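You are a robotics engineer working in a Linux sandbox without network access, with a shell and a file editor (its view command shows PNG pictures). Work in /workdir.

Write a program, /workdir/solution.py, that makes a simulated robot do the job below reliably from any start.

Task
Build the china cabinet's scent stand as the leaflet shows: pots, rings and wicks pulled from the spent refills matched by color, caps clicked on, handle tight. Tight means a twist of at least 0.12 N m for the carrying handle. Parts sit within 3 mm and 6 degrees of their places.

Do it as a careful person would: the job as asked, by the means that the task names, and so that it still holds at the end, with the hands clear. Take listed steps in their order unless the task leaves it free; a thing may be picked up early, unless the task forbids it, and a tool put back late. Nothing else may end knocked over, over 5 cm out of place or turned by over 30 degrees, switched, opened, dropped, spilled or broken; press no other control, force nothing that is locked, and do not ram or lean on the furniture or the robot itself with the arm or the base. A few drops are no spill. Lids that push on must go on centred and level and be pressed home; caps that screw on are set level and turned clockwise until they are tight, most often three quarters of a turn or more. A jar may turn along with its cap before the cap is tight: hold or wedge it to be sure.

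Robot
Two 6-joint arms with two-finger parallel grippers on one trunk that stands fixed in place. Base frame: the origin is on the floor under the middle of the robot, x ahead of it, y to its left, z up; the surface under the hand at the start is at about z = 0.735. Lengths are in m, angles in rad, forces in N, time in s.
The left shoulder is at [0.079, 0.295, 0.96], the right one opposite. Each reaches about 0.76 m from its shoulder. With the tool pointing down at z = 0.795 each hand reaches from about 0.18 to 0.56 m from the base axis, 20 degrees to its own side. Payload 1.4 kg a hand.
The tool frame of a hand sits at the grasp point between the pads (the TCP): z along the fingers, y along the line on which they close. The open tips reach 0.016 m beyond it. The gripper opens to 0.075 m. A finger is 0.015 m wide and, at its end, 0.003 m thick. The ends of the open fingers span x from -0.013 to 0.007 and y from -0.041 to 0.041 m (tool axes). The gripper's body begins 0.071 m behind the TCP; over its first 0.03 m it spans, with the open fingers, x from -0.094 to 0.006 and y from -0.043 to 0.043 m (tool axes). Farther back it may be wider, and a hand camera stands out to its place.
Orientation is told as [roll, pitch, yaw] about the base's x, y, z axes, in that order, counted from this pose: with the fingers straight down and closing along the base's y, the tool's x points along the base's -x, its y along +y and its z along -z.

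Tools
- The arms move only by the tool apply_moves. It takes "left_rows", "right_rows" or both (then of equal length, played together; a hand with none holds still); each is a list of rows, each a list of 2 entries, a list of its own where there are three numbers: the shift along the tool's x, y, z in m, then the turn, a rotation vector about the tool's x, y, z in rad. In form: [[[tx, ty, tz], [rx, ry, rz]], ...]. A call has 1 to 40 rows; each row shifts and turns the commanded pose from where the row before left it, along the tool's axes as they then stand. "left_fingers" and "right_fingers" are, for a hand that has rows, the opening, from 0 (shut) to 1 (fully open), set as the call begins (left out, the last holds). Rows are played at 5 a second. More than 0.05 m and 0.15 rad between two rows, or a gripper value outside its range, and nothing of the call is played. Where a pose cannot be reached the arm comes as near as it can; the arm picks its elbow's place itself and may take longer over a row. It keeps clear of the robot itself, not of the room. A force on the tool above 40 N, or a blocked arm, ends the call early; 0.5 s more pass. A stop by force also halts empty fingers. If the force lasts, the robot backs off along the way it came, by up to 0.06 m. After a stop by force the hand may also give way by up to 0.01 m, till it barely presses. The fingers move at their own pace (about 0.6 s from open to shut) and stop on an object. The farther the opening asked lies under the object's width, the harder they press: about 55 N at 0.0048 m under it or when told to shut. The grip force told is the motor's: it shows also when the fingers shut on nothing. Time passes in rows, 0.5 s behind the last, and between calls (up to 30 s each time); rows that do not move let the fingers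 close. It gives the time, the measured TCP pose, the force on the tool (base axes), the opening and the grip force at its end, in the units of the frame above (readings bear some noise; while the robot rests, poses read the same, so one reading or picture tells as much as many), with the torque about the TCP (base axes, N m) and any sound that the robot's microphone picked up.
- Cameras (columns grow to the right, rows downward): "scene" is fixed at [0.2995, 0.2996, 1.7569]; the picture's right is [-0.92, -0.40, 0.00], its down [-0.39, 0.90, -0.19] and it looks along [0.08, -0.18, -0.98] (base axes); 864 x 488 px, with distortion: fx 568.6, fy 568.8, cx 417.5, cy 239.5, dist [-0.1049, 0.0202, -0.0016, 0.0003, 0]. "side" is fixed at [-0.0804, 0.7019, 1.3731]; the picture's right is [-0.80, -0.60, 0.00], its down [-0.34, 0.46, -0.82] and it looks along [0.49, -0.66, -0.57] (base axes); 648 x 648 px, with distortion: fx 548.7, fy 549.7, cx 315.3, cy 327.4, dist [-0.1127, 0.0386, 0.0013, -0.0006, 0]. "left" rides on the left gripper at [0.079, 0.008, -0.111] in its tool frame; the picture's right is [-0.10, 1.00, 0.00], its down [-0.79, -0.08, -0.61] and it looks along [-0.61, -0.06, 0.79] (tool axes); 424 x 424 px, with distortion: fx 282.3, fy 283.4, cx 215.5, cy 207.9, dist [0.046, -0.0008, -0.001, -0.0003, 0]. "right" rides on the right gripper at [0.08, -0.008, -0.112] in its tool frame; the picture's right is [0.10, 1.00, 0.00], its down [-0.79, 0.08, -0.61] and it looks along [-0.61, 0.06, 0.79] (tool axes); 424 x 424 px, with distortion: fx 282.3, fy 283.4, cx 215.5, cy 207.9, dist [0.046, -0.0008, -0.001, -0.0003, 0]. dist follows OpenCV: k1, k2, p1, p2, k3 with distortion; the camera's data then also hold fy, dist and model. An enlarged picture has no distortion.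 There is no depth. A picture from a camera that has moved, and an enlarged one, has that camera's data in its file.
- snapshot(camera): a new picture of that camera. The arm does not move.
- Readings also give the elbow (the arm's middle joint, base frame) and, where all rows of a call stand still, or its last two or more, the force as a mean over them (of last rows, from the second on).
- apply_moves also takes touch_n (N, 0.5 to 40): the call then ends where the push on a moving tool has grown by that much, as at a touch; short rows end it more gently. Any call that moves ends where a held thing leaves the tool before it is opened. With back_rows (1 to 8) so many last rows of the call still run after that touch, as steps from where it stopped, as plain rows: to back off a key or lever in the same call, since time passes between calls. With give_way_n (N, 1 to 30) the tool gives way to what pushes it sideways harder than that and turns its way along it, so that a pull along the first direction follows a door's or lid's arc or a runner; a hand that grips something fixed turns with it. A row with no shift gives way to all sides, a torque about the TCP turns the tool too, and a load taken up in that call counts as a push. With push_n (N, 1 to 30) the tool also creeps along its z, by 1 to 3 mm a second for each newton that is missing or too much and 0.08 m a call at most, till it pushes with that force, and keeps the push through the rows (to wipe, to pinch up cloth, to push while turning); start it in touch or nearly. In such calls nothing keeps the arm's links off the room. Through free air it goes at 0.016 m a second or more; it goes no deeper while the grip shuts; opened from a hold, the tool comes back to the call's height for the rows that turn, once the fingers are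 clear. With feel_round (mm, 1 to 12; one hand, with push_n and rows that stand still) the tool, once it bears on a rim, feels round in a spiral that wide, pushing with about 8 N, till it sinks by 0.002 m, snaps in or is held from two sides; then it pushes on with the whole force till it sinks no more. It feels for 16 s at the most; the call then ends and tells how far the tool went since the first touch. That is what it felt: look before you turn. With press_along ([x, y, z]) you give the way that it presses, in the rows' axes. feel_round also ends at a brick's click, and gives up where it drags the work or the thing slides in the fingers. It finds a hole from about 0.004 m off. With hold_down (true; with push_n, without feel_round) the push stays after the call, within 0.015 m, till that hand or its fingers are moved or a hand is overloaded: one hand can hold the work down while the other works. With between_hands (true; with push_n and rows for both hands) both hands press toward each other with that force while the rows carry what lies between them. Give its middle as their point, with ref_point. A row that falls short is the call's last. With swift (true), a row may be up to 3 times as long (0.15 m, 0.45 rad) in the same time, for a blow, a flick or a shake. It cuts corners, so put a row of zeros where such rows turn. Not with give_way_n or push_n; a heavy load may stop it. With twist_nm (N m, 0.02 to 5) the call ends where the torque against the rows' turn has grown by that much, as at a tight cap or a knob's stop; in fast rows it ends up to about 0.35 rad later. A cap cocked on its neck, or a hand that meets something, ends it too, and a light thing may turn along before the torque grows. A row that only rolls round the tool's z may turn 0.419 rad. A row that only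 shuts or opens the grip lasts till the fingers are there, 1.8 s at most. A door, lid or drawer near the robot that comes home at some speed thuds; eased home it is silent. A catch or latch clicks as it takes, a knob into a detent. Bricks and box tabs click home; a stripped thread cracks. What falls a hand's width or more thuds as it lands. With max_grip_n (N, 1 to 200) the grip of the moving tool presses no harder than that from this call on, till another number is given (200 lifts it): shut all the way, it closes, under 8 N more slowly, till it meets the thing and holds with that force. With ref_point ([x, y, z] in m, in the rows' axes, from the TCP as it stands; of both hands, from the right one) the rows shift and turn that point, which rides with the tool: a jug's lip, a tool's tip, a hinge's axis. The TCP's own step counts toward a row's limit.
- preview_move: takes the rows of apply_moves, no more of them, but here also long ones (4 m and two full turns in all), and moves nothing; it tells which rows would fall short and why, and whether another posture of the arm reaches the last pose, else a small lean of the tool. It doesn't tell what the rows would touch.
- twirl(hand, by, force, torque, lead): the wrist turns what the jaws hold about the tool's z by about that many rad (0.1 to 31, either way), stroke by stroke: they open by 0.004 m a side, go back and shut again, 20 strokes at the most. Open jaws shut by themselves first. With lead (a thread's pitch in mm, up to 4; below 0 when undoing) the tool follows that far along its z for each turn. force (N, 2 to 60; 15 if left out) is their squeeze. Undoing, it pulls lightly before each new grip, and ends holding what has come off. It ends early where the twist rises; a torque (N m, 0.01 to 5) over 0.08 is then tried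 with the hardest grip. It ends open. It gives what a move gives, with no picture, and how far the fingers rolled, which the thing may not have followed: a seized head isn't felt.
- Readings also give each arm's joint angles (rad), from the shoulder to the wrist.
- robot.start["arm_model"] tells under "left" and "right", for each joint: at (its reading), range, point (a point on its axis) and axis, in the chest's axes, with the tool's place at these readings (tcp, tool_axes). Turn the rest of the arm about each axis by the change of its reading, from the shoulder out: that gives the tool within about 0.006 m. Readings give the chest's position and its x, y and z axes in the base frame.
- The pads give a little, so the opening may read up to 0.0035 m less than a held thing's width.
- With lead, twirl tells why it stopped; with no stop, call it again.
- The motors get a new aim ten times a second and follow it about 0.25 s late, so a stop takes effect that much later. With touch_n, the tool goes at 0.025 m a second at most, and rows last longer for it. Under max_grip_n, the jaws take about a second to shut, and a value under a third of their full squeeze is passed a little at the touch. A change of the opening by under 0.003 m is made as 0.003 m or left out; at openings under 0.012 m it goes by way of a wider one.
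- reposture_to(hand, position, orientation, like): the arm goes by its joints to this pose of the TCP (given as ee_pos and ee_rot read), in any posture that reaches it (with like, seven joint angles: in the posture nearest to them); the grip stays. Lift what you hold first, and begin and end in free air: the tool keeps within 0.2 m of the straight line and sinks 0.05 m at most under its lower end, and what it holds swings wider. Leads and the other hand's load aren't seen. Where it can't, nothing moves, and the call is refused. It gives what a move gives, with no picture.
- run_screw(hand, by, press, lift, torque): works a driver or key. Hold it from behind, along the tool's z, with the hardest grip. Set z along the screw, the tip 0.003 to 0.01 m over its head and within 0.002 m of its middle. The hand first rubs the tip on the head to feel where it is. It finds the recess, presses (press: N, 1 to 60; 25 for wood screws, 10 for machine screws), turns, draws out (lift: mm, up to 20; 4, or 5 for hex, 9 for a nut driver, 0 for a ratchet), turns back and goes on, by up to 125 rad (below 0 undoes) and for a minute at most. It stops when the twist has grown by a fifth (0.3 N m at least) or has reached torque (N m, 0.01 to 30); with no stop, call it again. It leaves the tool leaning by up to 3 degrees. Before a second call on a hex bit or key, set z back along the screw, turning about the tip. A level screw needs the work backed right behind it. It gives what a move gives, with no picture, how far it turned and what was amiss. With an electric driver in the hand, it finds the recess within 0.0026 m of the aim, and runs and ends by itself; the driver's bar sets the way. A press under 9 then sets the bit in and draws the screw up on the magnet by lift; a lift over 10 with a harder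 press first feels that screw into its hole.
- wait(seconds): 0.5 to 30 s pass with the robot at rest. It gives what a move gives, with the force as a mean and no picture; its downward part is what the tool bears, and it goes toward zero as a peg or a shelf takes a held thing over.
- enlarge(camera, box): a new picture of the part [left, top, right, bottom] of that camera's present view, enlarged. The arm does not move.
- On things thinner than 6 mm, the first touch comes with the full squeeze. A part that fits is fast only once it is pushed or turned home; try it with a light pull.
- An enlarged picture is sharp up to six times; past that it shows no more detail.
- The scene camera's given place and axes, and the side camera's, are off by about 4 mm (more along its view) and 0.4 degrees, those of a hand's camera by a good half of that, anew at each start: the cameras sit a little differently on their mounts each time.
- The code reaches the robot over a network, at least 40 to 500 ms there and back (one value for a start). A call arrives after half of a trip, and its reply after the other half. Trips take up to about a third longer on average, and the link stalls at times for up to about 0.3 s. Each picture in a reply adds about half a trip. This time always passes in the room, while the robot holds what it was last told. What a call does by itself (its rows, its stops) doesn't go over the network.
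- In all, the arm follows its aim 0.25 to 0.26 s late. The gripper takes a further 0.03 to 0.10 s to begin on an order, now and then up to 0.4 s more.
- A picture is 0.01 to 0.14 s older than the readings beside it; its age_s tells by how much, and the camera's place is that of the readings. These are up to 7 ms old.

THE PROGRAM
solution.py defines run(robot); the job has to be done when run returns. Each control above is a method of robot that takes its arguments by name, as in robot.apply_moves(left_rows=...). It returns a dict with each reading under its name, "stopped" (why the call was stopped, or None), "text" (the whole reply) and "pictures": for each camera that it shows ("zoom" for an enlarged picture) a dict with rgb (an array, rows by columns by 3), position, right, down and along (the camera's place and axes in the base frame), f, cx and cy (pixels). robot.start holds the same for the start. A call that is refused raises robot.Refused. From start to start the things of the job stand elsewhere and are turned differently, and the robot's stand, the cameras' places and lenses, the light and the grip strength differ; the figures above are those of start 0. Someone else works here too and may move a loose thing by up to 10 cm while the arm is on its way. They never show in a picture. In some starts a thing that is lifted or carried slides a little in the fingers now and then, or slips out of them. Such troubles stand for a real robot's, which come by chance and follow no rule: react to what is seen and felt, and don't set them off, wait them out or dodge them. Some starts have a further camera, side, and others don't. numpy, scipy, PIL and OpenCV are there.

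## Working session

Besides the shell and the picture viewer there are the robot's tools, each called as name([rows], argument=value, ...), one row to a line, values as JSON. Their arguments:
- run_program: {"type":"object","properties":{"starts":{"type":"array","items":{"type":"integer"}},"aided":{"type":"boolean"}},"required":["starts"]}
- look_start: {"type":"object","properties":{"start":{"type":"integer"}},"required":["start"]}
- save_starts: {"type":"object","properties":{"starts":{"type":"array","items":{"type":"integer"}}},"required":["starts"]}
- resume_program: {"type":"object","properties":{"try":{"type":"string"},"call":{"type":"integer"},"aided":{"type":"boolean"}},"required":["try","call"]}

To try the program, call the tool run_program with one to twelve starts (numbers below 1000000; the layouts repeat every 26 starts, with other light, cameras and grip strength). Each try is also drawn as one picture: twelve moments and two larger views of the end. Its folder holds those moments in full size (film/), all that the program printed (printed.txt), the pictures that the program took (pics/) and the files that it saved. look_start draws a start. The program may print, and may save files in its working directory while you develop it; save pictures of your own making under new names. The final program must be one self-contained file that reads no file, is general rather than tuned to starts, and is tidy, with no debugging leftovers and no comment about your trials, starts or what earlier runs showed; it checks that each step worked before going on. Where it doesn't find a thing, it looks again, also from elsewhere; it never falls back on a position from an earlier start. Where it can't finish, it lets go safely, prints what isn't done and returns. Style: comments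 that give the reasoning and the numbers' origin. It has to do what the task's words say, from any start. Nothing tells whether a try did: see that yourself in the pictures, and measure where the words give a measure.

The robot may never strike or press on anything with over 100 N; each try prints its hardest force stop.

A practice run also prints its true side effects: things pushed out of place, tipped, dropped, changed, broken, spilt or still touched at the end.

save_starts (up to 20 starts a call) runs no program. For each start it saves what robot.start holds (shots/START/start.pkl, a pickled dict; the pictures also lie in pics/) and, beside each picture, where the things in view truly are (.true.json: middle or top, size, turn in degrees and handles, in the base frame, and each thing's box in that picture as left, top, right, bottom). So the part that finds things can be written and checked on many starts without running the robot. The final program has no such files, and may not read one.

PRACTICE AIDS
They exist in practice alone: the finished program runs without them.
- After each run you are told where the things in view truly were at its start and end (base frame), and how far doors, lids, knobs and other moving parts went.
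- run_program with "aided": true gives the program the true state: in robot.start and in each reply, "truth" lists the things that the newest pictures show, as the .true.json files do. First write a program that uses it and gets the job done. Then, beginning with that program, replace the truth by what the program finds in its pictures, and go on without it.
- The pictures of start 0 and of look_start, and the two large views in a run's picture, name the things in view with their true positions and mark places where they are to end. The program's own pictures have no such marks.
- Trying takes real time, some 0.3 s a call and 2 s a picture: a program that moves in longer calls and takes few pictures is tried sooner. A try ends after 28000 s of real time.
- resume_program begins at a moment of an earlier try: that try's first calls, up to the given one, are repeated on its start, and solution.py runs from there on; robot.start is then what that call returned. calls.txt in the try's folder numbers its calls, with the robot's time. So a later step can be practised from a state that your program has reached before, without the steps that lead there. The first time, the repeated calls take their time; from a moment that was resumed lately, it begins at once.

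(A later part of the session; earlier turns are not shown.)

```bash
cd /workdir && ls -la . src dev | head -100 && wc -l src/*.py
```

```text
.:
total 144
drwxr-xr-x 10 agent agent   4096 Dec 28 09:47 .
drwxr-xr-x 22 root  root    4096 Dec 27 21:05 ..
drwxr-xr-x  2 agent agent   4096 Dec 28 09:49 __pycache__
drwxr-xr-x  2 agent agent   4096 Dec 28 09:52 dev
drwxr-xr-x  2 agent agent   4096 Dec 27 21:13 pics
drwxr-xr-x 56 agent agent   4096 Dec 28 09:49 runs
drwxr-xr-x 28 agent agent   4096 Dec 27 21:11 shots
-rw-r--r--  1 agent agent 101340 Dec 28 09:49 solution.py
drwxr-xr-x  2 agent agent   4096 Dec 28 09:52 src
drwxr-xr-x  2 agent agent   4096 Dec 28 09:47 src_v1
drwxr-xr-x  3 agent agent   4096 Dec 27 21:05 start0

dev:
total 108204
drwxr-xr-x  2 agent agent      4096 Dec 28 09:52 .
drwxr-xr-x 10 agent agent      4096 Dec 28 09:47 ..
-rw-r--r--  1 agent agent      3083 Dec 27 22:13 aid.py
-rwxr-xr-x  1 agent agent       205 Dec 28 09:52 b.sh
-rw-r--r--  1 agent agent      2311 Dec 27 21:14 base.py
-rw-r--r--  1 agent agent     76942 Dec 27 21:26 cal.pkl
-rw-r--r--  1 agent agent      1524 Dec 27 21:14 e1.py
-rw-r--r--  1 agent agent       459 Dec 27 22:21 e10.py
-rw-r--r--  1 agent agent      2450 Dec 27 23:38 e11.py
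-rw-r--r--  1 agent agent      1548 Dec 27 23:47 e12.py
-rw-r--r--  1 agent agent      1986 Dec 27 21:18 e2.py
-rw-r--r--  1 agent agent      1779 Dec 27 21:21 e3.py
-rw-r--r--  1 agent agent      1005 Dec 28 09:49 e30.py
-rw-r--r--  1 agent agent      1322 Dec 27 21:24 e4.py
-rw-r--r--  1 agent agent      1723 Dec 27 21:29 e5.py
-rw-r--r--  1 agent agent      1577 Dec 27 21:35 e6.py
-rw-r--r--  1 agent agent      1809 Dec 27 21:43 e7.py
-rw-r--r--  1 agent agent       564 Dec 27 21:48 e8.py
-rw-r--r--  1 agent agent      1407 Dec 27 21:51 e9.py
-rw-r--r--  1 agent agent     13936 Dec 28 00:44 fix.pkl
-rw-r--r--  1 agent agent        32 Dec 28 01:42 full.py
-rw-r--r--  1 agent agent      3306 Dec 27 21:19 g1.py
-rw-r--r--  1 agent agent      2121 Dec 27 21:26 g2.py
-rw-r--r--  1 agent agent      2952 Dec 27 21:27 g3.py
-rw-r--r--  1 agent agent      1671 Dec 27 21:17 kin.py
-rw-r--r--  1 agent agent      1004 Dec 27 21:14 lay.py
-rw-r--r--  1 agent agent      4147 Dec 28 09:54 mock.py
-rw-r--r--  1 agent agent       830 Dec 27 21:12 mont.py
-rw-r--r--  1 agent agent      2490 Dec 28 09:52 ov.py
-rw-r--r--  1 agent agent 110392150 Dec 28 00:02 overs.pkl
-rw-r--r--  1 agent agent       877 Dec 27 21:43 p1.py
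-rw-r--r--  1 agent agent       875 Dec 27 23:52 p10.py
-rw-r--r--  1 agent agent       638 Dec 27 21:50 p2.py
-rw-r--r--  1 agent agent       789 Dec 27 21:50 p3.py
-rw-r--r--  1 agent agent      1205 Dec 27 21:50 p4.py
-rw-r--r--  1 agent agent       464 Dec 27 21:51 p5.py
-rw-r--r--  1 agent agent       262 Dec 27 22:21 p6.py
-rw-r--r--  1 agent agent       835 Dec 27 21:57 p7.py
-rw-r--r--  1 agent agent       813 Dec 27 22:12 p8.py
-rw-r--r--  1 agent agent      1113 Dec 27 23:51 p9.py
-rw-r--r--  1 agent agent     57712 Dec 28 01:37 parts.pkl
-rw-r--r--  1 agent agent       334 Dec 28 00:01 q1.py
-rw-r--r--  1 agent agent       582 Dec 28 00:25 q10.py
-rw-r--r--  1 agent agent      1295 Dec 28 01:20 q11.py
-rw-r--r--  1 agent agent      1127 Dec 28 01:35 q12.py
-rw-r--r--  1 agent agent       822 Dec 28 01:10 q13.py
-rw-r--r--  1 agent agent       636 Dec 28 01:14 q14.py
-rw-r--r--  1 agent agent       940 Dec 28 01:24 q15.py
-rw-r--r--  1 agent agent      1477 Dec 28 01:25 q16.py
-rw-r--r--  1 agent agent       227 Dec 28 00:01 q2.py
-rw-r--r--  1 agent agent       544 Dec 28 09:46 q20.py
-rw-r--r--  1 agent agent       367 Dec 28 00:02 q3.py
-rw-r--r--  1 agent agent       938 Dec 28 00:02 q4.py
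-rw-r--r--  1 agent agent       455 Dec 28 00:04 q5.py
-rw-r--r--  1 agent agent      1654 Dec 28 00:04 q6.py
-rw-r--r--  1 agent agent       887 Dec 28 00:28 q7.py
-rw-r--r--  1 agent agent      1097 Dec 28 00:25 q8.py
-rw-r--r--  1 agent agent      1479 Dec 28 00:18 q9.py
-rw-r--r--  1 agent agent       628 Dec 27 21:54 show.py
-rw-r--r--  1 agent agent       472 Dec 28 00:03 sv.py
-rw-r--r--  1 agent agent      3628 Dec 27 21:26 v2.py
-rw-r--r--  1 agent agent      2155 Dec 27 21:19 vis.py
-rw-r--r--  1 agent agent      7355 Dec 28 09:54 xb.py

src:
total 116
drwxr-xr-x  2 agent agent  4096 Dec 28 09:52 .
drwxr-xr-x 10 agent agent  4096 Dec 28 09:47 ..
-rw-r--r--  1 agent agent 18530 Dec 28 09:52 a_base.py
-rw-r--r--  1 agent agent 10562 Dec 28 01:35 b_models.py
-rw-r--r--  1 agent agent  8181 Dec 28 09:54 c_room.py
-rw-r--r--  1 agent agent 11675 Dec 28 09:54 d_arm.py
-rw-r--r--  1 agent agent 14528 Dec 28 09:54 e_sight.py
-rw-r--r--  1 agent agent  9870 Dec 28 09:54 f_plan.py
-rw-r--r--  1 agent agent 25337 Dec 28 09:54 g_job.py
  420 src/a_base.py
  187 src/b_models.py
  172 src/c_room.py
  231 src/d_arm.py
  245 src/e_sight.py
  190 src/f_plan.py
  516 src/g_job.py
 1961 total
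```

```bash
cd /workdir && cat src/a_base.py src/b_models.py
```

```text
import copy
from collections import namedtuple
from functools import cache, partial
from itertools import product

import cv2
import numpy as np
from scipy.optimize import linear_sum_assignment
from scipy.spatial import ConvexHull
from scipy.spatial.distance import cdist
from scipy.spatial.transform import Rotation

# ------------------------------------------------------------------ geometry

EYE = np.eye(3)
UP = EYE[2]
ZERO = np.zeros(3)
MM = 0.001
DEG = np.pi / 180
FINGERS_DOWN = np.diag([-1.0, 1.0, -1.0])


def turn(vector):
    return cv2.Rodrigues(np.asarray(vector, float))[0]


def turn_of(matrix):
    return Rotation.from_matrix(matrix).as_rotvec()


def norm(v):
    return np.linalg.norm(v, axis=-1)


def unit(v):
    v = np.asarray(v, float)
    return v / (norm(v)[..., None] + 1e-12)


def cross(a, b):
    a, b = np.asarray(a, float), np.asarray(b, float)
    return a.take((1, 2, 0), -1) * b.take((2, 0, 1), -1) - a.take((2, 0, 1), -1) * b.take((1, 2, 0), -1)


def flat(v):
    return np.array([v[0], v[1], 0.0])


def heading(angle):
    return np.array([np.cos(angle), np.sin(angle), 0.0])


def angle_between(a, b):
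    return np.arctan2(norm(cross(a, b)), np.dot(a, b))


def swing(a, b):
    """The shortest rotation that takes direction a to direction b."""
    axis = cross(a, b)
    if norm(axis) < 1e-9:
        axis = cross(a, EYE[np.argmin(np.abs(a))])
    return turn(unit(axis) * angle_between(a, b))


class Pose:
    def __init__(self, p=ZERO, R=EYE):
        self.p, self.R = np.array(p, float), np.array(R, float)

    def __matmul__(self, other):
        return Pose(self.p + self.R @ other.p, self.R @ other.R)

    def __call__(self, points):
        return self.p + np.asarray(points, float) @ self.R.T

    def __add__(self, shift):
        return Pose(self.p + shift, self.R)

    @property
    def z(self):
        return self.R[:, 2]

    def back(self, distance):
        return Pose(self.p - distance * self.z, self.R)

    def spun(self, angle):
        return Pose(self.p, self.R @ turn(UP * angle))

    def inv(self):
        return Pose(-self.p @ self.R, self.R.T)

    def moved(self, twist, pivot):
        """Turned about the pivot by twist[3:], then shifted by twist[:3]."""
        Q = turn(twist[3:])
        return Pose(pivot + Q @ (self.p - pivot) + twist[:3], Q @ self.R)

    def since(self, other):
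        """The twist about its own origin that takes `other` here."""
        return np.r_[self.p - other.p, turn_of(self.R @ other.R.T)]


def hand_down(yaw, lean=0.0):
    """Tool axes, fingers down; the camera is behind as seen along `yaw`, and a
    positive lean points the fingers forward (camera low, housing high)."""
    return turn(UP * yaw) @ turn([0, -lean, 0]) @ FINGERS_DOWN


# ---------------------------------------------------------------- kinematics
# Link lengths are read off robot.start["arm_model"]. Joint order here: heading,
# shoulder, elbow, wrist pitch, wrist swing, roll; signs are the same for both arms.

SHOULDER_OUT, UPPER_ARM, FOREARM = 0.020, 0.264, float(np.hypot(0.245, 0.060))
FOREARM_BEND = float(np.arctan2(0.060, 0.245))
WRIST, HAND, HAND_OFFSET = 0.074, 0.1664, 0.0439
# The joints' ranges, less a reserve; the elbow stays bent, as a straight arm is singular.
LEAST_BEND = 0.14
Q_LOW = np.array([-2.4, -1.2, 0.42, -1.47, -1.45, -2.0])
Q_HIGH = np.array([2.4, 2.0, 2.85, 1.47, 1.45, 2.0])
JOINT_SWEEP = np.array([0.5, 0.55, 0.4, 0.26, 0.18, 0.14])  # m that the hand may move per rad


def forward(base, q):
    """Tool pose, and a point and the axis of each joint."""
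    out, side = heading(q[0]), heading(q[0] + np.pi / 2)

    def along(angle):
        return out * np.sin(angle) + UP * np.cos(angle)

    pitch = q[1] + q[2] + q[3]
    shoulder = base + SHOULDER_OUT * out
    elbow = shoulder + UPPER_ARM * along(q[1])
    wrist = elbow + FOREARM * along(q[1] + q[2] - FOREARM_BEND)
    hub = wrist + WRIST * along(pitch)
    x0 = along(pitch + np.pi / 2)
    z = np.cos(q[4]) * along(pitch) - np.sin(q[4]) * side
    x = np.cos(q[5]) * x0 + np.sin(q[5]) * cross(z, x0)
    tool = Pose(hub + HAND * z + HAND_OFFSET * x, np.stack([x, cross(z, x), z], 1))
    return tool, np.array([base, shoulder, elbow, wrist, hub, hub]), np.array([UP, side, side, side, x0, z])


def inverse(base, tool):
    """Joint angles for a tool pose, whatever their ranges; an all but straight arm if it is too far."""
    x, z = tool.R[:, 0], tool.z
    hub = tool.p - HAND * z - HAND_OFFSET * x - base
    head = np.arctan2(hub[1], hub[0])
    out, side = heading(head), heading(head + np.pi / 2)
    pitch = np.arctan2(z @ out, z[2]) % (2 * np.pi)
    r, h = hub @ out - SHOULDER_OUT - WRIST * np.sin(pitch), hub[2] - WRIST * np.cos(pitch)
    cosine = min(max((r * r + h * h - UPPER_ARM ** 2 - FOREARM ** 2) / (2 * UPPER_ARM * FOREARM), -1), np.cos(LEAST_BEND))
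    bend = np.arccos(cosine)
    shoulder = np.arctan2(r, h) - np.arctan2(FOREARM * np.sin(bend), UPPER_ARM + FOREARM * cosine)
    x0 = out * np.cos(pitch) - UP * np.sin(pitch)
    return np.array([head, shoulder, bend + FOREARM_BEND, pitch - shoulder - bend - FOREARM_BEND,
                     -np.arcsin(np.clip(z @ side, -1, 1)), np.arctan2(x @ cross(z, x0), x @ x0)])


def jacobian(base, q):
    tool, points, axes = forward(base, q)
    return np.vstack([cross(axes, tool.p - points).T, axes.T])


def awkwardness(q):
    """A posture's cost: near the joints' ends, or with the wrist twisted."""
    slack = np.minimum(q - Q_LOW, Q_HIGH - q)
    return 10 * (np.maximum(0.35 - slack, 0) ** 2).sum() + 0.12 * q[4] ** 2 + 0.08 * q[5] ** 2


# ------------------------------------------------------------------ pictures


class View:
    """A picture with its camera."""

    def __init__(self, picture, pose=None):
        self.rgb = picture["rgb"]
        self.height, self.width = self.rgb.shape[:2]
        self.smooth = cv2.GaussianBlur(self.rgb.astype(np.float32), (0, 0), 0.7)
        u, _, vt = np.linalg.svd(np.stack([picture[k] for k in ("right", "down", "along")], 1))
        self.pose = pose or Pose(picture["position"], u @ vt)
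        self.f = np.array([picture["f"], picture.get("fy", picture["f"])])
        self.centre = np.array([picture["cx"], picture["cy"]])
        self.dist = np.array(picture.get("dist", np.zeros(5)), float)

    def placed(self, pose):
        other = copy.copy(self)
        other.pose = pose
        return other

    def depth(self, points):
        return (np.asarray(points) - self.pose.p) @ self.pose.z

    def pixel(self, points):
        local = (np.asarray(points) - self.pose.p) @ self.pose.R
        xy = local[..., :2] / np.maximum(local[..., 2:], 0.005)
        r2 = np.minimum((xy * xy).sum(-1, keepdims=True), 1.5)
        k1, k2, p1, p2 = self.dist[:4]
        skew = np.array([p2, p1])
        return self.centre + self.f * (xy * (1 + k1 * r2 + k2 * r2 * r2 + 2 * (xy @ skew)[..., None]) + r2 * skew)

    def inside(self, points, border=3):
        uv = self.pixel(points)
        limit = np.array([self.width, self.height]) - 1 - border
        return ((uv > border) & (uv < limit)).all(-1) & (self.depth(points) > 0.02)

    def ray(self, uv):
        K = np.array([[self.f[0], 0, self.centre[0]], [0, self.f[1], self.centre[1]], [0, 0, 1]])
        xy = cv2.undistortPoints(np.asarray(uv, float).reshape(1, 1, 2), K, self.dist)[0, 0]
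        return unit(self.pose.R @ np.r_[xy, 1])

    def on_plane(self, uv, z):
        d = self.ray(uv)
        return self.pose.p + d * (z - self.pose.p[2]) / d[2]

    def sample(self, uv, image=None):
        uv = uv.astype(np.float32)
        return cv2.remap(self.smooth if image is None else image, uv[..., 0], uv[..., 1],
                         cv2.INTER_LINEAR, borderMode=cv2.BORDER_REPLICATE)

    def outline(self, points):
        return cv2.convexHull(self.pixel(points).astype(np.float32))

    def box_round(self, points, least=72):
        """A square box for enlarge that holds the points, within the picture."""
        uv = self.pixel(np.reshape(points, (-1, 3)))
        size = int(np.clip(np.ptp(uv, axis=0).max() + 2, least, min(self.width, self.height)))
        corner = np.clip((uv.min(0) + uv.max(0) - size) / 2, 0, [self.width - size, self.height - size]).astype(int)
        return [int(v) for v in (*corner, *(corner + size))]


def within(outlines, uv):
    """Whether a pixel is in one of the outlines, or less than 4 pixels from it."""
    return any(cv2.pointPolygonTest(outline, (float(uv[0]), float(uv[1])), True) > -4 for outline in outlines)


# --------------------------------------------------------------- edge fitting
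# A model's edges are rows of 12: point, tangent, a direction across the edge, and
# the change of colour expected in that direction (zeros: any change).

BRIGHTER = np.ones(3) / 3
ANY = ZERO
# The four hues as the logarithm of red, green and blue over their mean, measured on the rings.
CHROMAS = {"red": (0.50, -0.21, -0.29), "yellow": (0.35, 0.20, -0.55), "green": (-0.16, 0.28, -0.12),
           "purple": (0.04, -0.24, 0.20)}
HUES = {name: unit(chroma) for name, chroma in CHROMAS.items()}


def edge_rows(points, tangents, across, change):
    return np.hstack([np.broadcast_to(a, np.shape(points)) for a in (points, tangents, across, change)])


def posed_edges(edges, pose):
    return np.hstack([pose(edges[:, :3]), edges[:, 3:6] @ pose.R.T, edges[:, 6:9] @ pose.R.T, edges[:, 9:]])


def spokes(n):
    a = np.linspace(0, 2 * np.pi, n, endpoint=False)
    return np.stack([np.cos(a), np.sin(a), 0 * a], 1)


def edge_normals(view, edges):
    points = edges[:, :3]
    uv = view.pixel(points)
    normal = unit(view.pixel(points + 1e-4 * edges[:, 3:6]) - uv)[:, ::-1] * [1, -1]
    outward = ((view.pixel(points + 1e-4 * edges[:, 6:9]) - uv) * normal).sum(1)
    return uv, normal * np.where(outward < 0, -1, 1)[:, None]


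def seek_edges(view, edges, reach):
    """How far along its normal each edge lies in the picture, and whether it was found."""
    uv, normal = edge_normals(view, edges)
    steps = np.arange(-reach - 1, reach + 1.01, 0.5)
    line = uv[:, None] + normal[:, None] * steps[None, :, None]
    along = (normal[:, ::-1] * [-1, 1])[:, None]
    profile = (view.sample(line - along) + view.sample(line) + view.sample(line + along)) / 3
    slope, steps, change = profile[:, 2:] - profile[:, :-2], steps[1:-1], edges[:, None, 9:]
    # Edges of any polarity are capped, so that a glint does not outbid a nearer, faint outline.
    strength = np.where(change.any(2), (slope * change).sum(2), norm(slope) / np.sqrt(3))
    peak = np.zeros(strength.shape, bool)
    peak[:, 1:-1] = (strength[:, 1:-1] >= strength[:, :-2]) & (strength[:, 1:-1] >= strength[:, 2:])
    merit = np.where(change.any(2), strength, np.sqrt(np.abs(strength))) * peak * np.exp(-0.5 * (steps / reach) ** 2)
    k, i = np.clip(merit.argmax(1), 1, len(steps) - 2), np.arange(len(uv))
    a, b, c = strength[i, k - 1], strength[i, k], strength[i, k + 1]
    offset = steps[k] + 0.25 * np.clip((a - c) / np.minimum(a - 2 * b + c, -1e-6), -2, 2)
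    return uv, normal, offset, peak[i, k] & (b > 2.0)  # 2 grey levels a pixel is above the grain


class Fit:
    """Fits a rigid model to a view.

    model(eye) gives the edges that face an eye (in the model's frame); shown(view, points)
    tells which points nothing else hides. `spread` is the prior's covariance for a twist
    about `pivot`; `reaches` are the search ranges in pixels. Without `ranging`, the model's
    apparent size is not taken to tell its distance.
    """

    def __init__(self, view, model, pose, spread, reaches, pivot=None, shown=None, start=None, ranging=True):
        pivot = pose.p if pivot is None else pivot
        prior = np.linalg.inv(spread)
        twist = np.zeros(6) if start is None else np.array(start, float)
        for reach in reaches:
            J, miss, self.count = self.linearise(view, model, pose.moved(twist, pivot), pivot + twist[:3], reach, shown)
            if not ranging:
                ahead = unit(pivot - view.pose.p)
                J[:, :3] -= np.outer(J[:, :3] @ ahead, ahead)
            step = np.zeros(6)
            for scale in (reach, reach / 2, reach / 4, reach / 4):
                weight = 1 / (1 + ((miss - J @ step) / max(scale, 0.6)) ** 2) ** 2
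                information = (J.T * weight) @ J
                step = np.linalg.solve(information + prior, (J.T * weight) @ miss - prior @ twist)
            twist = np.r_[twist[:3] + step[:3], turn_of(turn(step[3:]) @ turn(twist[3:]))]
            self.hits = int((np.abs(miss - J @ step) < 0.9).sum())
        self.twist, self.pose = twist, pose.moved(twist, pivot)
        self.covariance = np.linalg.inv(information + prior)
        self.share = self.hits / max(self.count, 12)

    @staticmethod
    def linearise(view, model, pose, pivot, reach, shown):
        edges = posed_edges(model(pose.inv()(view.pose.p)), pose)
        edges = edges[view.inside(edges[:, :3])]
        if shown and len(edges):
            edges = edges[shown(view, edges[:, :3])]
        if not len(edges):
            return np.zeros((0, 6)), np.zeros(0), 0
        uv, normal, offset, found = seek_edges(view, edges, reach)
        points = edges[:, :3]
        G = np.stack([((view.pixel(points + 1e-5 * e) - uv) * normal).sum(1) * 1e5 for e in EYE], 1)
        return np.hstack([G, cross(points - pivot, G)])[found], offset[found], len(edges)


def spreads(shift, rotation, axes=EYE):
    """The covariance of a twist with these deviations along and about the axes."""
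    both = np.kron(np.eye(2), axes)
    return both * np.r_[np.broadcast_to(shift, 3), np.broadcast_to(rotation, 3)] ** 2 @ both.T


# ------------------------------------------------------------- coarse matching
# Before edges can be fitted, a model is slid over maps of clues. Each of its marks reads one map.

WAYS = 8  # the first maps hold edges, by their direction
WHITE, GLASS, BUSY, DARK, TINTED = range(WAYS, WAYS + 5)
TINT = {name: TINTED + 1 + i for i, name in enumerate(HUES)}


def ramp(x, low, high):
    return np.clip((x - low) / (high - low), 0, 1)


def blur(image, sigma):
    return cv2.GaussianBlur(image, (0, 0), sigma)


def lattice(*axes):
    return np.stack(np.meshgrid(*axes, indexing="ij"), -1).reshape(-1, len(axes))


def span(half, step):
    return np.arange(-round(half / step), round(half / step) + 1) * step


class Clues:
    """Maps of a view, each from 0 to 1. Colours count against `grey`, the mat's, which takes
    out the light and the camera's cast. Marks may be `slack` pixels off."""

    def __init__(self, view, grey, slack):
        log = np.log((view.smooth + 6) / (grey + 6)).astype(np.float32)
        gx, gy = (cv2.Sobel(log, -1, *order, scale=1 / 8) for order in ((1, 0), (0, 1)))
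        xx, xy, yy = (gx * gx).mean(2), (gx * gy).mean(2), (gy * gy).mean(2)
        disc = cv2.getStructuringElement(cv2.MORPH_ELLIPSE, (2 * slack + 1,) * 2)
        maps = []
        for angle in np.arange(WAYS, dtype=np.float32) * 2 * np.pi / WAYS:
            aligned = ((xx - yy) * np.cos(angle) + 2 * xy * np.sin(angle)) / (xx + yy + 1e-9)
            # The mat's own grain has slopes of about 0.015 a pixel.
            edge = ramp(aligned, 0.5, 0.9) * (xx + yy) / (xx + yy + 0.035 ** 2)
            maps.append(blur(cv2.dilate(edge, disc), 0.4 + slack / 2))
        light = log.mean(2)
        chroma = log - light[..., None]
        strength = norm(chroma) + 1e-6
        along = {name: chroma @ hue.astype(np.float32) for name, hue in HUES.items()}
        tints = [ramp(along[name] / norm(CHROMAS[name]), 0.25, 0.55) * ramp(along[name] / strength, 0.94, 0.975) for name in HUES]
        olive = ramp(along["yellow"], 0.04, 0.1) * ramp(along["yellow"] / strength, 0.9, 0.95) * ramp(light, 0.25, 0.1)
        # Busy is where the picture changes in every direction, as it does not at a plain border.
        xx, xy, yy = (blur(m, 2.5 * slack) for m in (xx, xy, yy))
        busy = np.sqrt(np.maximum((xx + yy) / 2 - np.hypot((xx - yy) / 2, xy), 0))
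        tinted = np.max(tints, 0)
        ground = cv2.medianBlur(np.clip(128 + 100 * light, 0, 255).astype(np.uint8), 91) / np.float32(100) - 1.28
        maps += [ramp(light, 0.1, 0.35) * ramp(strength, 0.2, 0.12), np.maximum(olive, tinted), ramp(busy, 0.015, 0.045),
                 ramp(ground - light, 0.03, 0.18), tinted, *tints]
        self.view, self.maps, self.chroma = view, np.array(maps, np.float32), chroma

    def read(self, points, layers, shifts):
        """What each mark reads at each shift; 0 outside the picture."""
        uv = self.view.pixel(points + shifts[:, None]).round().astype(int)
        within = np.clip(uv, 0, [self.view.width - 1, self.view.height - 1])
        return self.maps[layers, within[..., 1], within[..., 0]] * (uv == within).all(-1)

    def rate(self, marks, pose, shifts, shown=None):
        """How well a model matches at each shift, from 0 to 1. marks(eye) gives groups of
        (weight, map, points) or (weight, None, edges); a weight below 0 asks for absence."""
        total, weights = np.zeros(len(shifts)), 1e-6
        for weight, layers, rows in marks(pose.inv()(self.view.pose.p)):
            if layers is None:
                rows = posed_edges(rows, pose)
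                normal = edge_normals(self.view, rows)[1]
                points, layers = rows[:, :3], (np.arctan2(normal[:, 1], normal[:, 0]) * WAYS / np.pi).round() % WAYS
            else:
                points = pose(rows)
            seen = self.view.inside(points + shifts.mean(0)) & (shown(self.view, points) if shown and len(points) else True)
            if seen.any():
                weight *= min(seen.sum() / 8, 1)  # a glimpse counts for less
                layers = np.broadcast_to(layers, seen.shape)[seen].astype(int)
                mean = self.read(points[seen], layers, shifts).mean(1)
                total += abs(weight) * np.log(0.2 + (mean if weight > 0 else 1 - mean))
                weights += abs(weight)
        # A geometric mean, so that one group that is quite missing tells against the match.
        return (np.exp(total / weights) - 0.2) * (weights > 1e-3)

    def search(self, marks, poses, shifts, shown=None, handicap=0):
        """The best match among all these poses at all these shifts, as (score, pose)."""
        scores = np.array([self.rate(marks, pose, shifts, shown) for pose in poses])
        i, k = np.unravel_index((scores - handicap).argmax(), scores.shape)
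        return scores[i, k], poses[i] + shifts[k]
# --------------------------------------------------------------------- models
# Sizes were measured from enlarged pictures of the parts. Heights are in the base frame.

TABLE_Z, MAT_Z, PLATE_Z = 0.735, 0.743, 0.759
PLATE_HALF, RING_OUT, RING_TOP = 0.0745, 0.043, 0.0072
MAT_HALF = np.array([0.16, 0.40])
# The leaflet: origin mid-way along its lower edge, leaning back along x.
LEAFLET_HALF, LEAFLET_RISE = 0.2125, np.array([0.140, 0, 0.268])
LEAFLET_SKIN = np.array([share * LEAFLET_RISE + [0, y, 0] for share in np.linspace(0, 1, 31) ** 1.3
                         for y in np.linspace(-LEAFLET_HALF, LEAFLET_HALF, 43)])
RING_CORNERS = {"red": (-1, 1), "yellow": (1, 1), "green": (-1, -1), "purple": (1, -1)}


def stand_edges(eye, corners=RING_CORNERS):
    """Rings (outer wall, chamfer, inner wall) and the plate's far edges; origin on the plate."""
    out, e = [], spokes(40)
    for colour, corner in corners.items():
        for radius, z, sign, low, high in ((0.0245, RING_TOP, -1, -99, -0.05), (0.0245, 0, -1, 0.05, 99),
                                           (0.0198, 0, 1, -99, -0.05), (0.0214, RING_TOP, 1, 1.0, 99),
                                           (0.0198, 0.0053, 1, 0.05, 0.7)):
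            points = np.r_[corner, 0] * RING_OUT + radius * e + z * UP
            facing = ((eye - points) * e).sum(1) / max(eye[2] - z, 0.005)
            out.append(edge_rows(points, cross(UP, e), e, sign * HUES[colour])[(facing > low) & (facing < high)])
    for e in spokes(4):
        if eye @ e < PLATE_HALF:
            along = cross(UP, e)
            out.append(edge_rows(PLATE_HALF * e + np.linspace(-0.068, 0.068, 30)[:, None] * along, along, e, -BRIGHTER))
    return np.vstack(out)


def stand_marks(eye):
    return [(1, TINT[colour], np.r_[corner, 0] * RING_OUT + 0.0225 * spokes(8) + RING_TOP * UP)
            for colour, corner in RING_CORNERS.items()]


def border(*corners, spacing=0.012):
    """Straight edges from corner to corner."""
    corners = np.array(corners, float)
    return np.vstack([edge_rows(np.linspace(a, b, int(norm(b - a) / spacing) + 2)[1:-1], unit(b - a), cross(b - a, UP), ANY)
                      for a, b in zip(corners, corners[1:])])


def mat_edges(eye):
    return border(*(np.r_[MAT_HALF * corner, 0] for corner in ((1, 1), (-1, 1), (-1, -1), (1, -1), (1, 1))), spacing=0.025)


def leaflet_edges(eye):
    """Its lower half; the top is often out of the picture."""
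    end = LEAFLET_HALF * EYE[1]
    return border(end + LEAFLET_RISE / 2, end, -end, LEAFLET_RISE / 2 - end)


def leaflet_marks(eye):
    """A white sheet with drawings on it, and none in front of its lower edge."""
    face = np.array([share * LEAFLET_RISE + [0, y, 0] for share in (0.12, 0.22, 0.32) for y in span(0.18, 0.03)])
    front = lattice([-0.012, -0.03], span(0.2, 0.03), [0])
    return [(6, None, leaflet_edges(eye)), (1, WHITE, face), (3, BUSY, face), (-1, WHITE, front), (-2, BUSY, front)]


def finger_edges(eye):
    """Outline of the fully open fingers as the hand's camera sees it (tool frame, mm)."""
    inner = np.array([(-8.9, 37.6, 12), (-14.6, 37.3, 4), (-20.4, 37.3, -4), (-26.2, 37.45, -12)]) * MM
    outer = np.array([(6, 40.55, 12), (6, 41.6, 6), (6, 42.65, 0), (6, 47.3, -18), (6, 49.85, -24),
                      (6, 52.35, -30), (6, 54.9, -36), (6, 57.4, -42)]) * MM
    tip = np.array([(5.5, y, 15.4) for y in (38.3, 38.5, 38.7)]) * MM
    out = []
    for side in (-1, 1):
        for points, across in ((inner, -side * EYE[1]), (outer, side * EYE[1]), (tip, UP)):
            points = points * [1, side, 1]
            out.append(edge_rows(points, unit(np.gradient(points, axis=0)), across, BRIGHTER))
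    return np.vstack(out)


RIBS, HOOPS = "ribs", "hoops"  # zones with edges along the axis, and round it


class Solid:
    """A turned part, in mm: its profile as (radius, height) from its foot up; its visible circles
    as (radius, height, direction of the surface's normal in degrees above level); and what it
    looks like, as zones of (weight, map, from height, to height)."""

    def __init__(self, name, profile, circles=(), zones=()):
        self.name = name
        self.r, self.z = np.array(profile, float).T * MM
        self.circles = [(r * MM, z * MM, a * DEG) for r, z, a in circles]
        self.zones, self.height, self.radius = zones, self.z[-1], self.r.max()
        # Points on its skin, about 5 mm apart, and their normals.
        knots = np.c_[np.r_[0, self.r, 0], np.r_[0, self.z, self.height]]
        length = np.r_[0, np.cumsum(norm(np.diff(knots, axis=0)))]
        skin, normals = [], []
        for at in (np.arange(int(length[-1] / 0.0045)) + 0.5) * length[-1] / int(length[-1] / 0.0045):
            i = np.searchsorted(length, at) - 1
            dr, dz = unit(knots[i + 1] - knots[i])
            r, z = knots[i] + (at - length[i]) * np.array([dr, dz])
            e = spokes(int(r * 1200) + 3)
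            skin.append(r * e + z * UP)
            normals.append(dz * e - dr * UP)
        self.skin, self.normals = np.vstack(skin), np.vstack(normals)

    def distance(self, points):
        z = points[:, 2]
        return np.hypot(np.maximum(norm(points[:, :2]) - np.interp(z, self.z, self.r), 0), z - np.clip(z, 0, self.height))

    def holds(self, points, margin=0.0):
        z = points[..., 2]
        return ((norm(points[..., :2]) < np.interp(z, self.z, self.r) + margin)
                & (z > self.z[0] - margin) & (z < self.height + margin))

    def hides(self, eye, points, margin=0.0, gap=0.0):
        """Which points the part hides from the eye (all in its own frame)."""
        ray = eye - points
        length, middle = norm(ray), UP * (self.z[0] + self.height) / 2
        nearest = ((middle - points) * ray).sum(1) / length
        size = np.hypot(self.radius, self.height - middle[2]) + margin
        ahead = np.clip(nearest[:, None] + size * np.linspace(-1, 1, 48), gap, length[:, None])
        return self.holds(points[:, None] + unit(ray)[:, None] * ahead[..., None], margin).any(1)

    def outline(self, eye, spacing=2 * MM):
        """The two grazing lines of each conical stretch."""
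        out, far, toward = [], max(norm(eye[:2]), 1e-6), np.arctan2(eye[1], eye[0])
        for r0, z0, r1, z1 in zip(self.r, self.z, self.r[1:], self.z[1:]):
            length = np.hypot(r1 - r0, z1 - z0)
            slope = (r1 - r0) / max(z1 - z0, 1e-6)
            cosine = (r0 + slope * (eye[2] - z0)) / far
            if abs(cosine) < 1 and length > 0.6 * spacing:
                n = int(round(length / spacing))
                share = (np.arange(n)[:, None] + 0.5) / n
                for e in (heading(toward + np.arccos(cosine)), heading(toward - np.arccos(cosine))):
                    a, b = r0 * e + z0 * UP, r1 * e + z1 * UP
                    out.append(edge_rows(a + share * (b - a), unit(b - a), e - slope * UP, ANY))
        return out

    def edges(self, eye):
        out = self.outline(eye)
        for r, z, tilt in self.circles:
            e = spokes(max(12, int(r * 2500)))
            points = r * e + z * UP
            facing = (unit(eye - points) * (e * np.cos(tilt) + UP * np.sin(tilt))).sum(1) > 0.1
            out.append(edge_rows(points, cross(UP, e), e, ANY)[facing])
        edges = np.vstack(out + [np.zeros((0, 12))])
        return edges[~self.hides(eye, edges[:, :3], -0.25 * MM, 1.5 * MM)]

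    def coloured(self, eye):
        """What shows of the zone that has the part's hue, be it only a sliver."""
        heights = [zone[2:] for zone in self.zones if zone[1] == TINTED] + [(0, 0)]
        skin = self.skin[(self.skin[:, 2] > heights[0][0] * MM) & (self.skin[:, 2] < heights[0][1] * MM)]
        return skin[~self.hides(eye, skin, -0.25 * MM, 1.5 * MM)]

    def marks(self, eye):
        facing = (unit(eye - self.skin) * self.normals).sum(1) > 0.3
        facing[facing] = ~self.hides(eye, self.skin[facing], -0.25 * MM, 1.5 * MM)
        around = unit(cross(UP, self.skin))
        groups = [(3, None, self.edges(eye))]
        for weight, layer, low, high, *beside in self.zones:
            zone = (self.skin[:, 2] >= low * MM) & (self.skin[:, 2] <= high * MM)
            if beside:
                halo = (self.skin + beside[0] * MM * self.normals)[zone][::3]
                groups.append((weight, layer, halo[~self.hides(eye, 2 * halo - eye, 0.7 * beside[0] * MM)]))
                continue
            zone &= facing
            points, rising = self.skin[zone], cross(self.normals[zone], around[zone])
            if layer in (RIBS, HOOPS):
                lines = (rising, around[zone]) if layer == RIBS else (around[zone], rising)
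                layer, points = None, edge_rows(points, *lines, ANY)
            groups.append((weight, layer, points))
        return groups

    def close_marks(self, eye):
        """From close by, against any background, only edges and hue can be trusted."""
        return [group for group in self.marks(eye) if group[1] in (None, TINTED)]


POT = Solid("pot", [(19, 0), (19, 8), (20.2, 12), (21.3, 17), (21.6, 27), (21.4, 36), (20.5, 42.2), (17.1, 51.3),
             (12.45, 51.31), (12.45, 60.3)],
            [(19, 0, 0), (19, 8.1, 0), (20.5, 42.2, 0), (17.1, 51.3, 60), (12.45, 51.3, 40), (12.45, 60.3, 90),
             (7.5, 60.3, 90)], [(1, TINTED, 9, 41), (2, WHITE, 43, 61), (-1, BUSY, 43, 52)])
FLASK = [(18.5, 0), (20.7, 3), (20.7, 30), (19.3, 36), (16, 41), (12, 45), (9.6, 49), (9.6, 61)]
FLASK_ZONES = [(1, GLASS, 0, 45), (-1, WHITE, 0, 45), (1, WHITE, 60.9, 61.1)]
BOTTLE = Solid("empty refill", FLASK, [(9.6, 61, 90), (3.7, 61, 90)], FLASK_ZONES)
REFILL = Solid("refill", FLASK + [(3.5, 61.01), (3.5, 85)], [(9.6, 61, 90), (3.5, 85, 90)], FLASK_ZONES + [(2, TINTED, 63, 86)])
WICK = Solid("wick", [(3.5, 0), (3.5, 80)], [(3.5, 80, 90), (3.5, 0, 0)], [(2, TINTED, 57, 81), (1, WHITE, 0, 53)])
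STUD = Solid("stud", [(11.5, 0), (11.5, 2), (2.5, 2.01), (2.5, 15)])
CAP = Solid("cap", [(16.5, 0), (16.5, 2), (15.7, 4), (15.7, 24), (14.8, 31), (12, 37), (7, 41), (1, 42)], [(16.5, 0, 0), (15.5, 0, -90)],
            [(3, BUSY, 0, 42), (1.5, WHITE, 0, 42), (2, RIBS, 11, 35), (-1, HOOPS, 3, 9), (1, HOOPS, 36, 41), (-2, BUSY, 0, 42, 8), (2, DARK, 0, 42, 5)])
HANDLE = Solid("handle", [(11, 0), (11, 2.5), (8.5, 8), (7, 13), (5.5, 25), (4.2, 45), (5, 60), (5.9, 86), (4, 92.5), (6.5, 98),
                (13, 104), (14.3, 108), (14.3, 120), (12, 125), (6.5, 129), (1, 130)], [(11, 0, 0)],
               [(3, BUSY, 112, 130), (4, WHITE, 112, 130), (1, RIBS, 118, 128), (-2, BUSY, 0, 130, 8), (-2, DARK, 100, 130, 5)])
```

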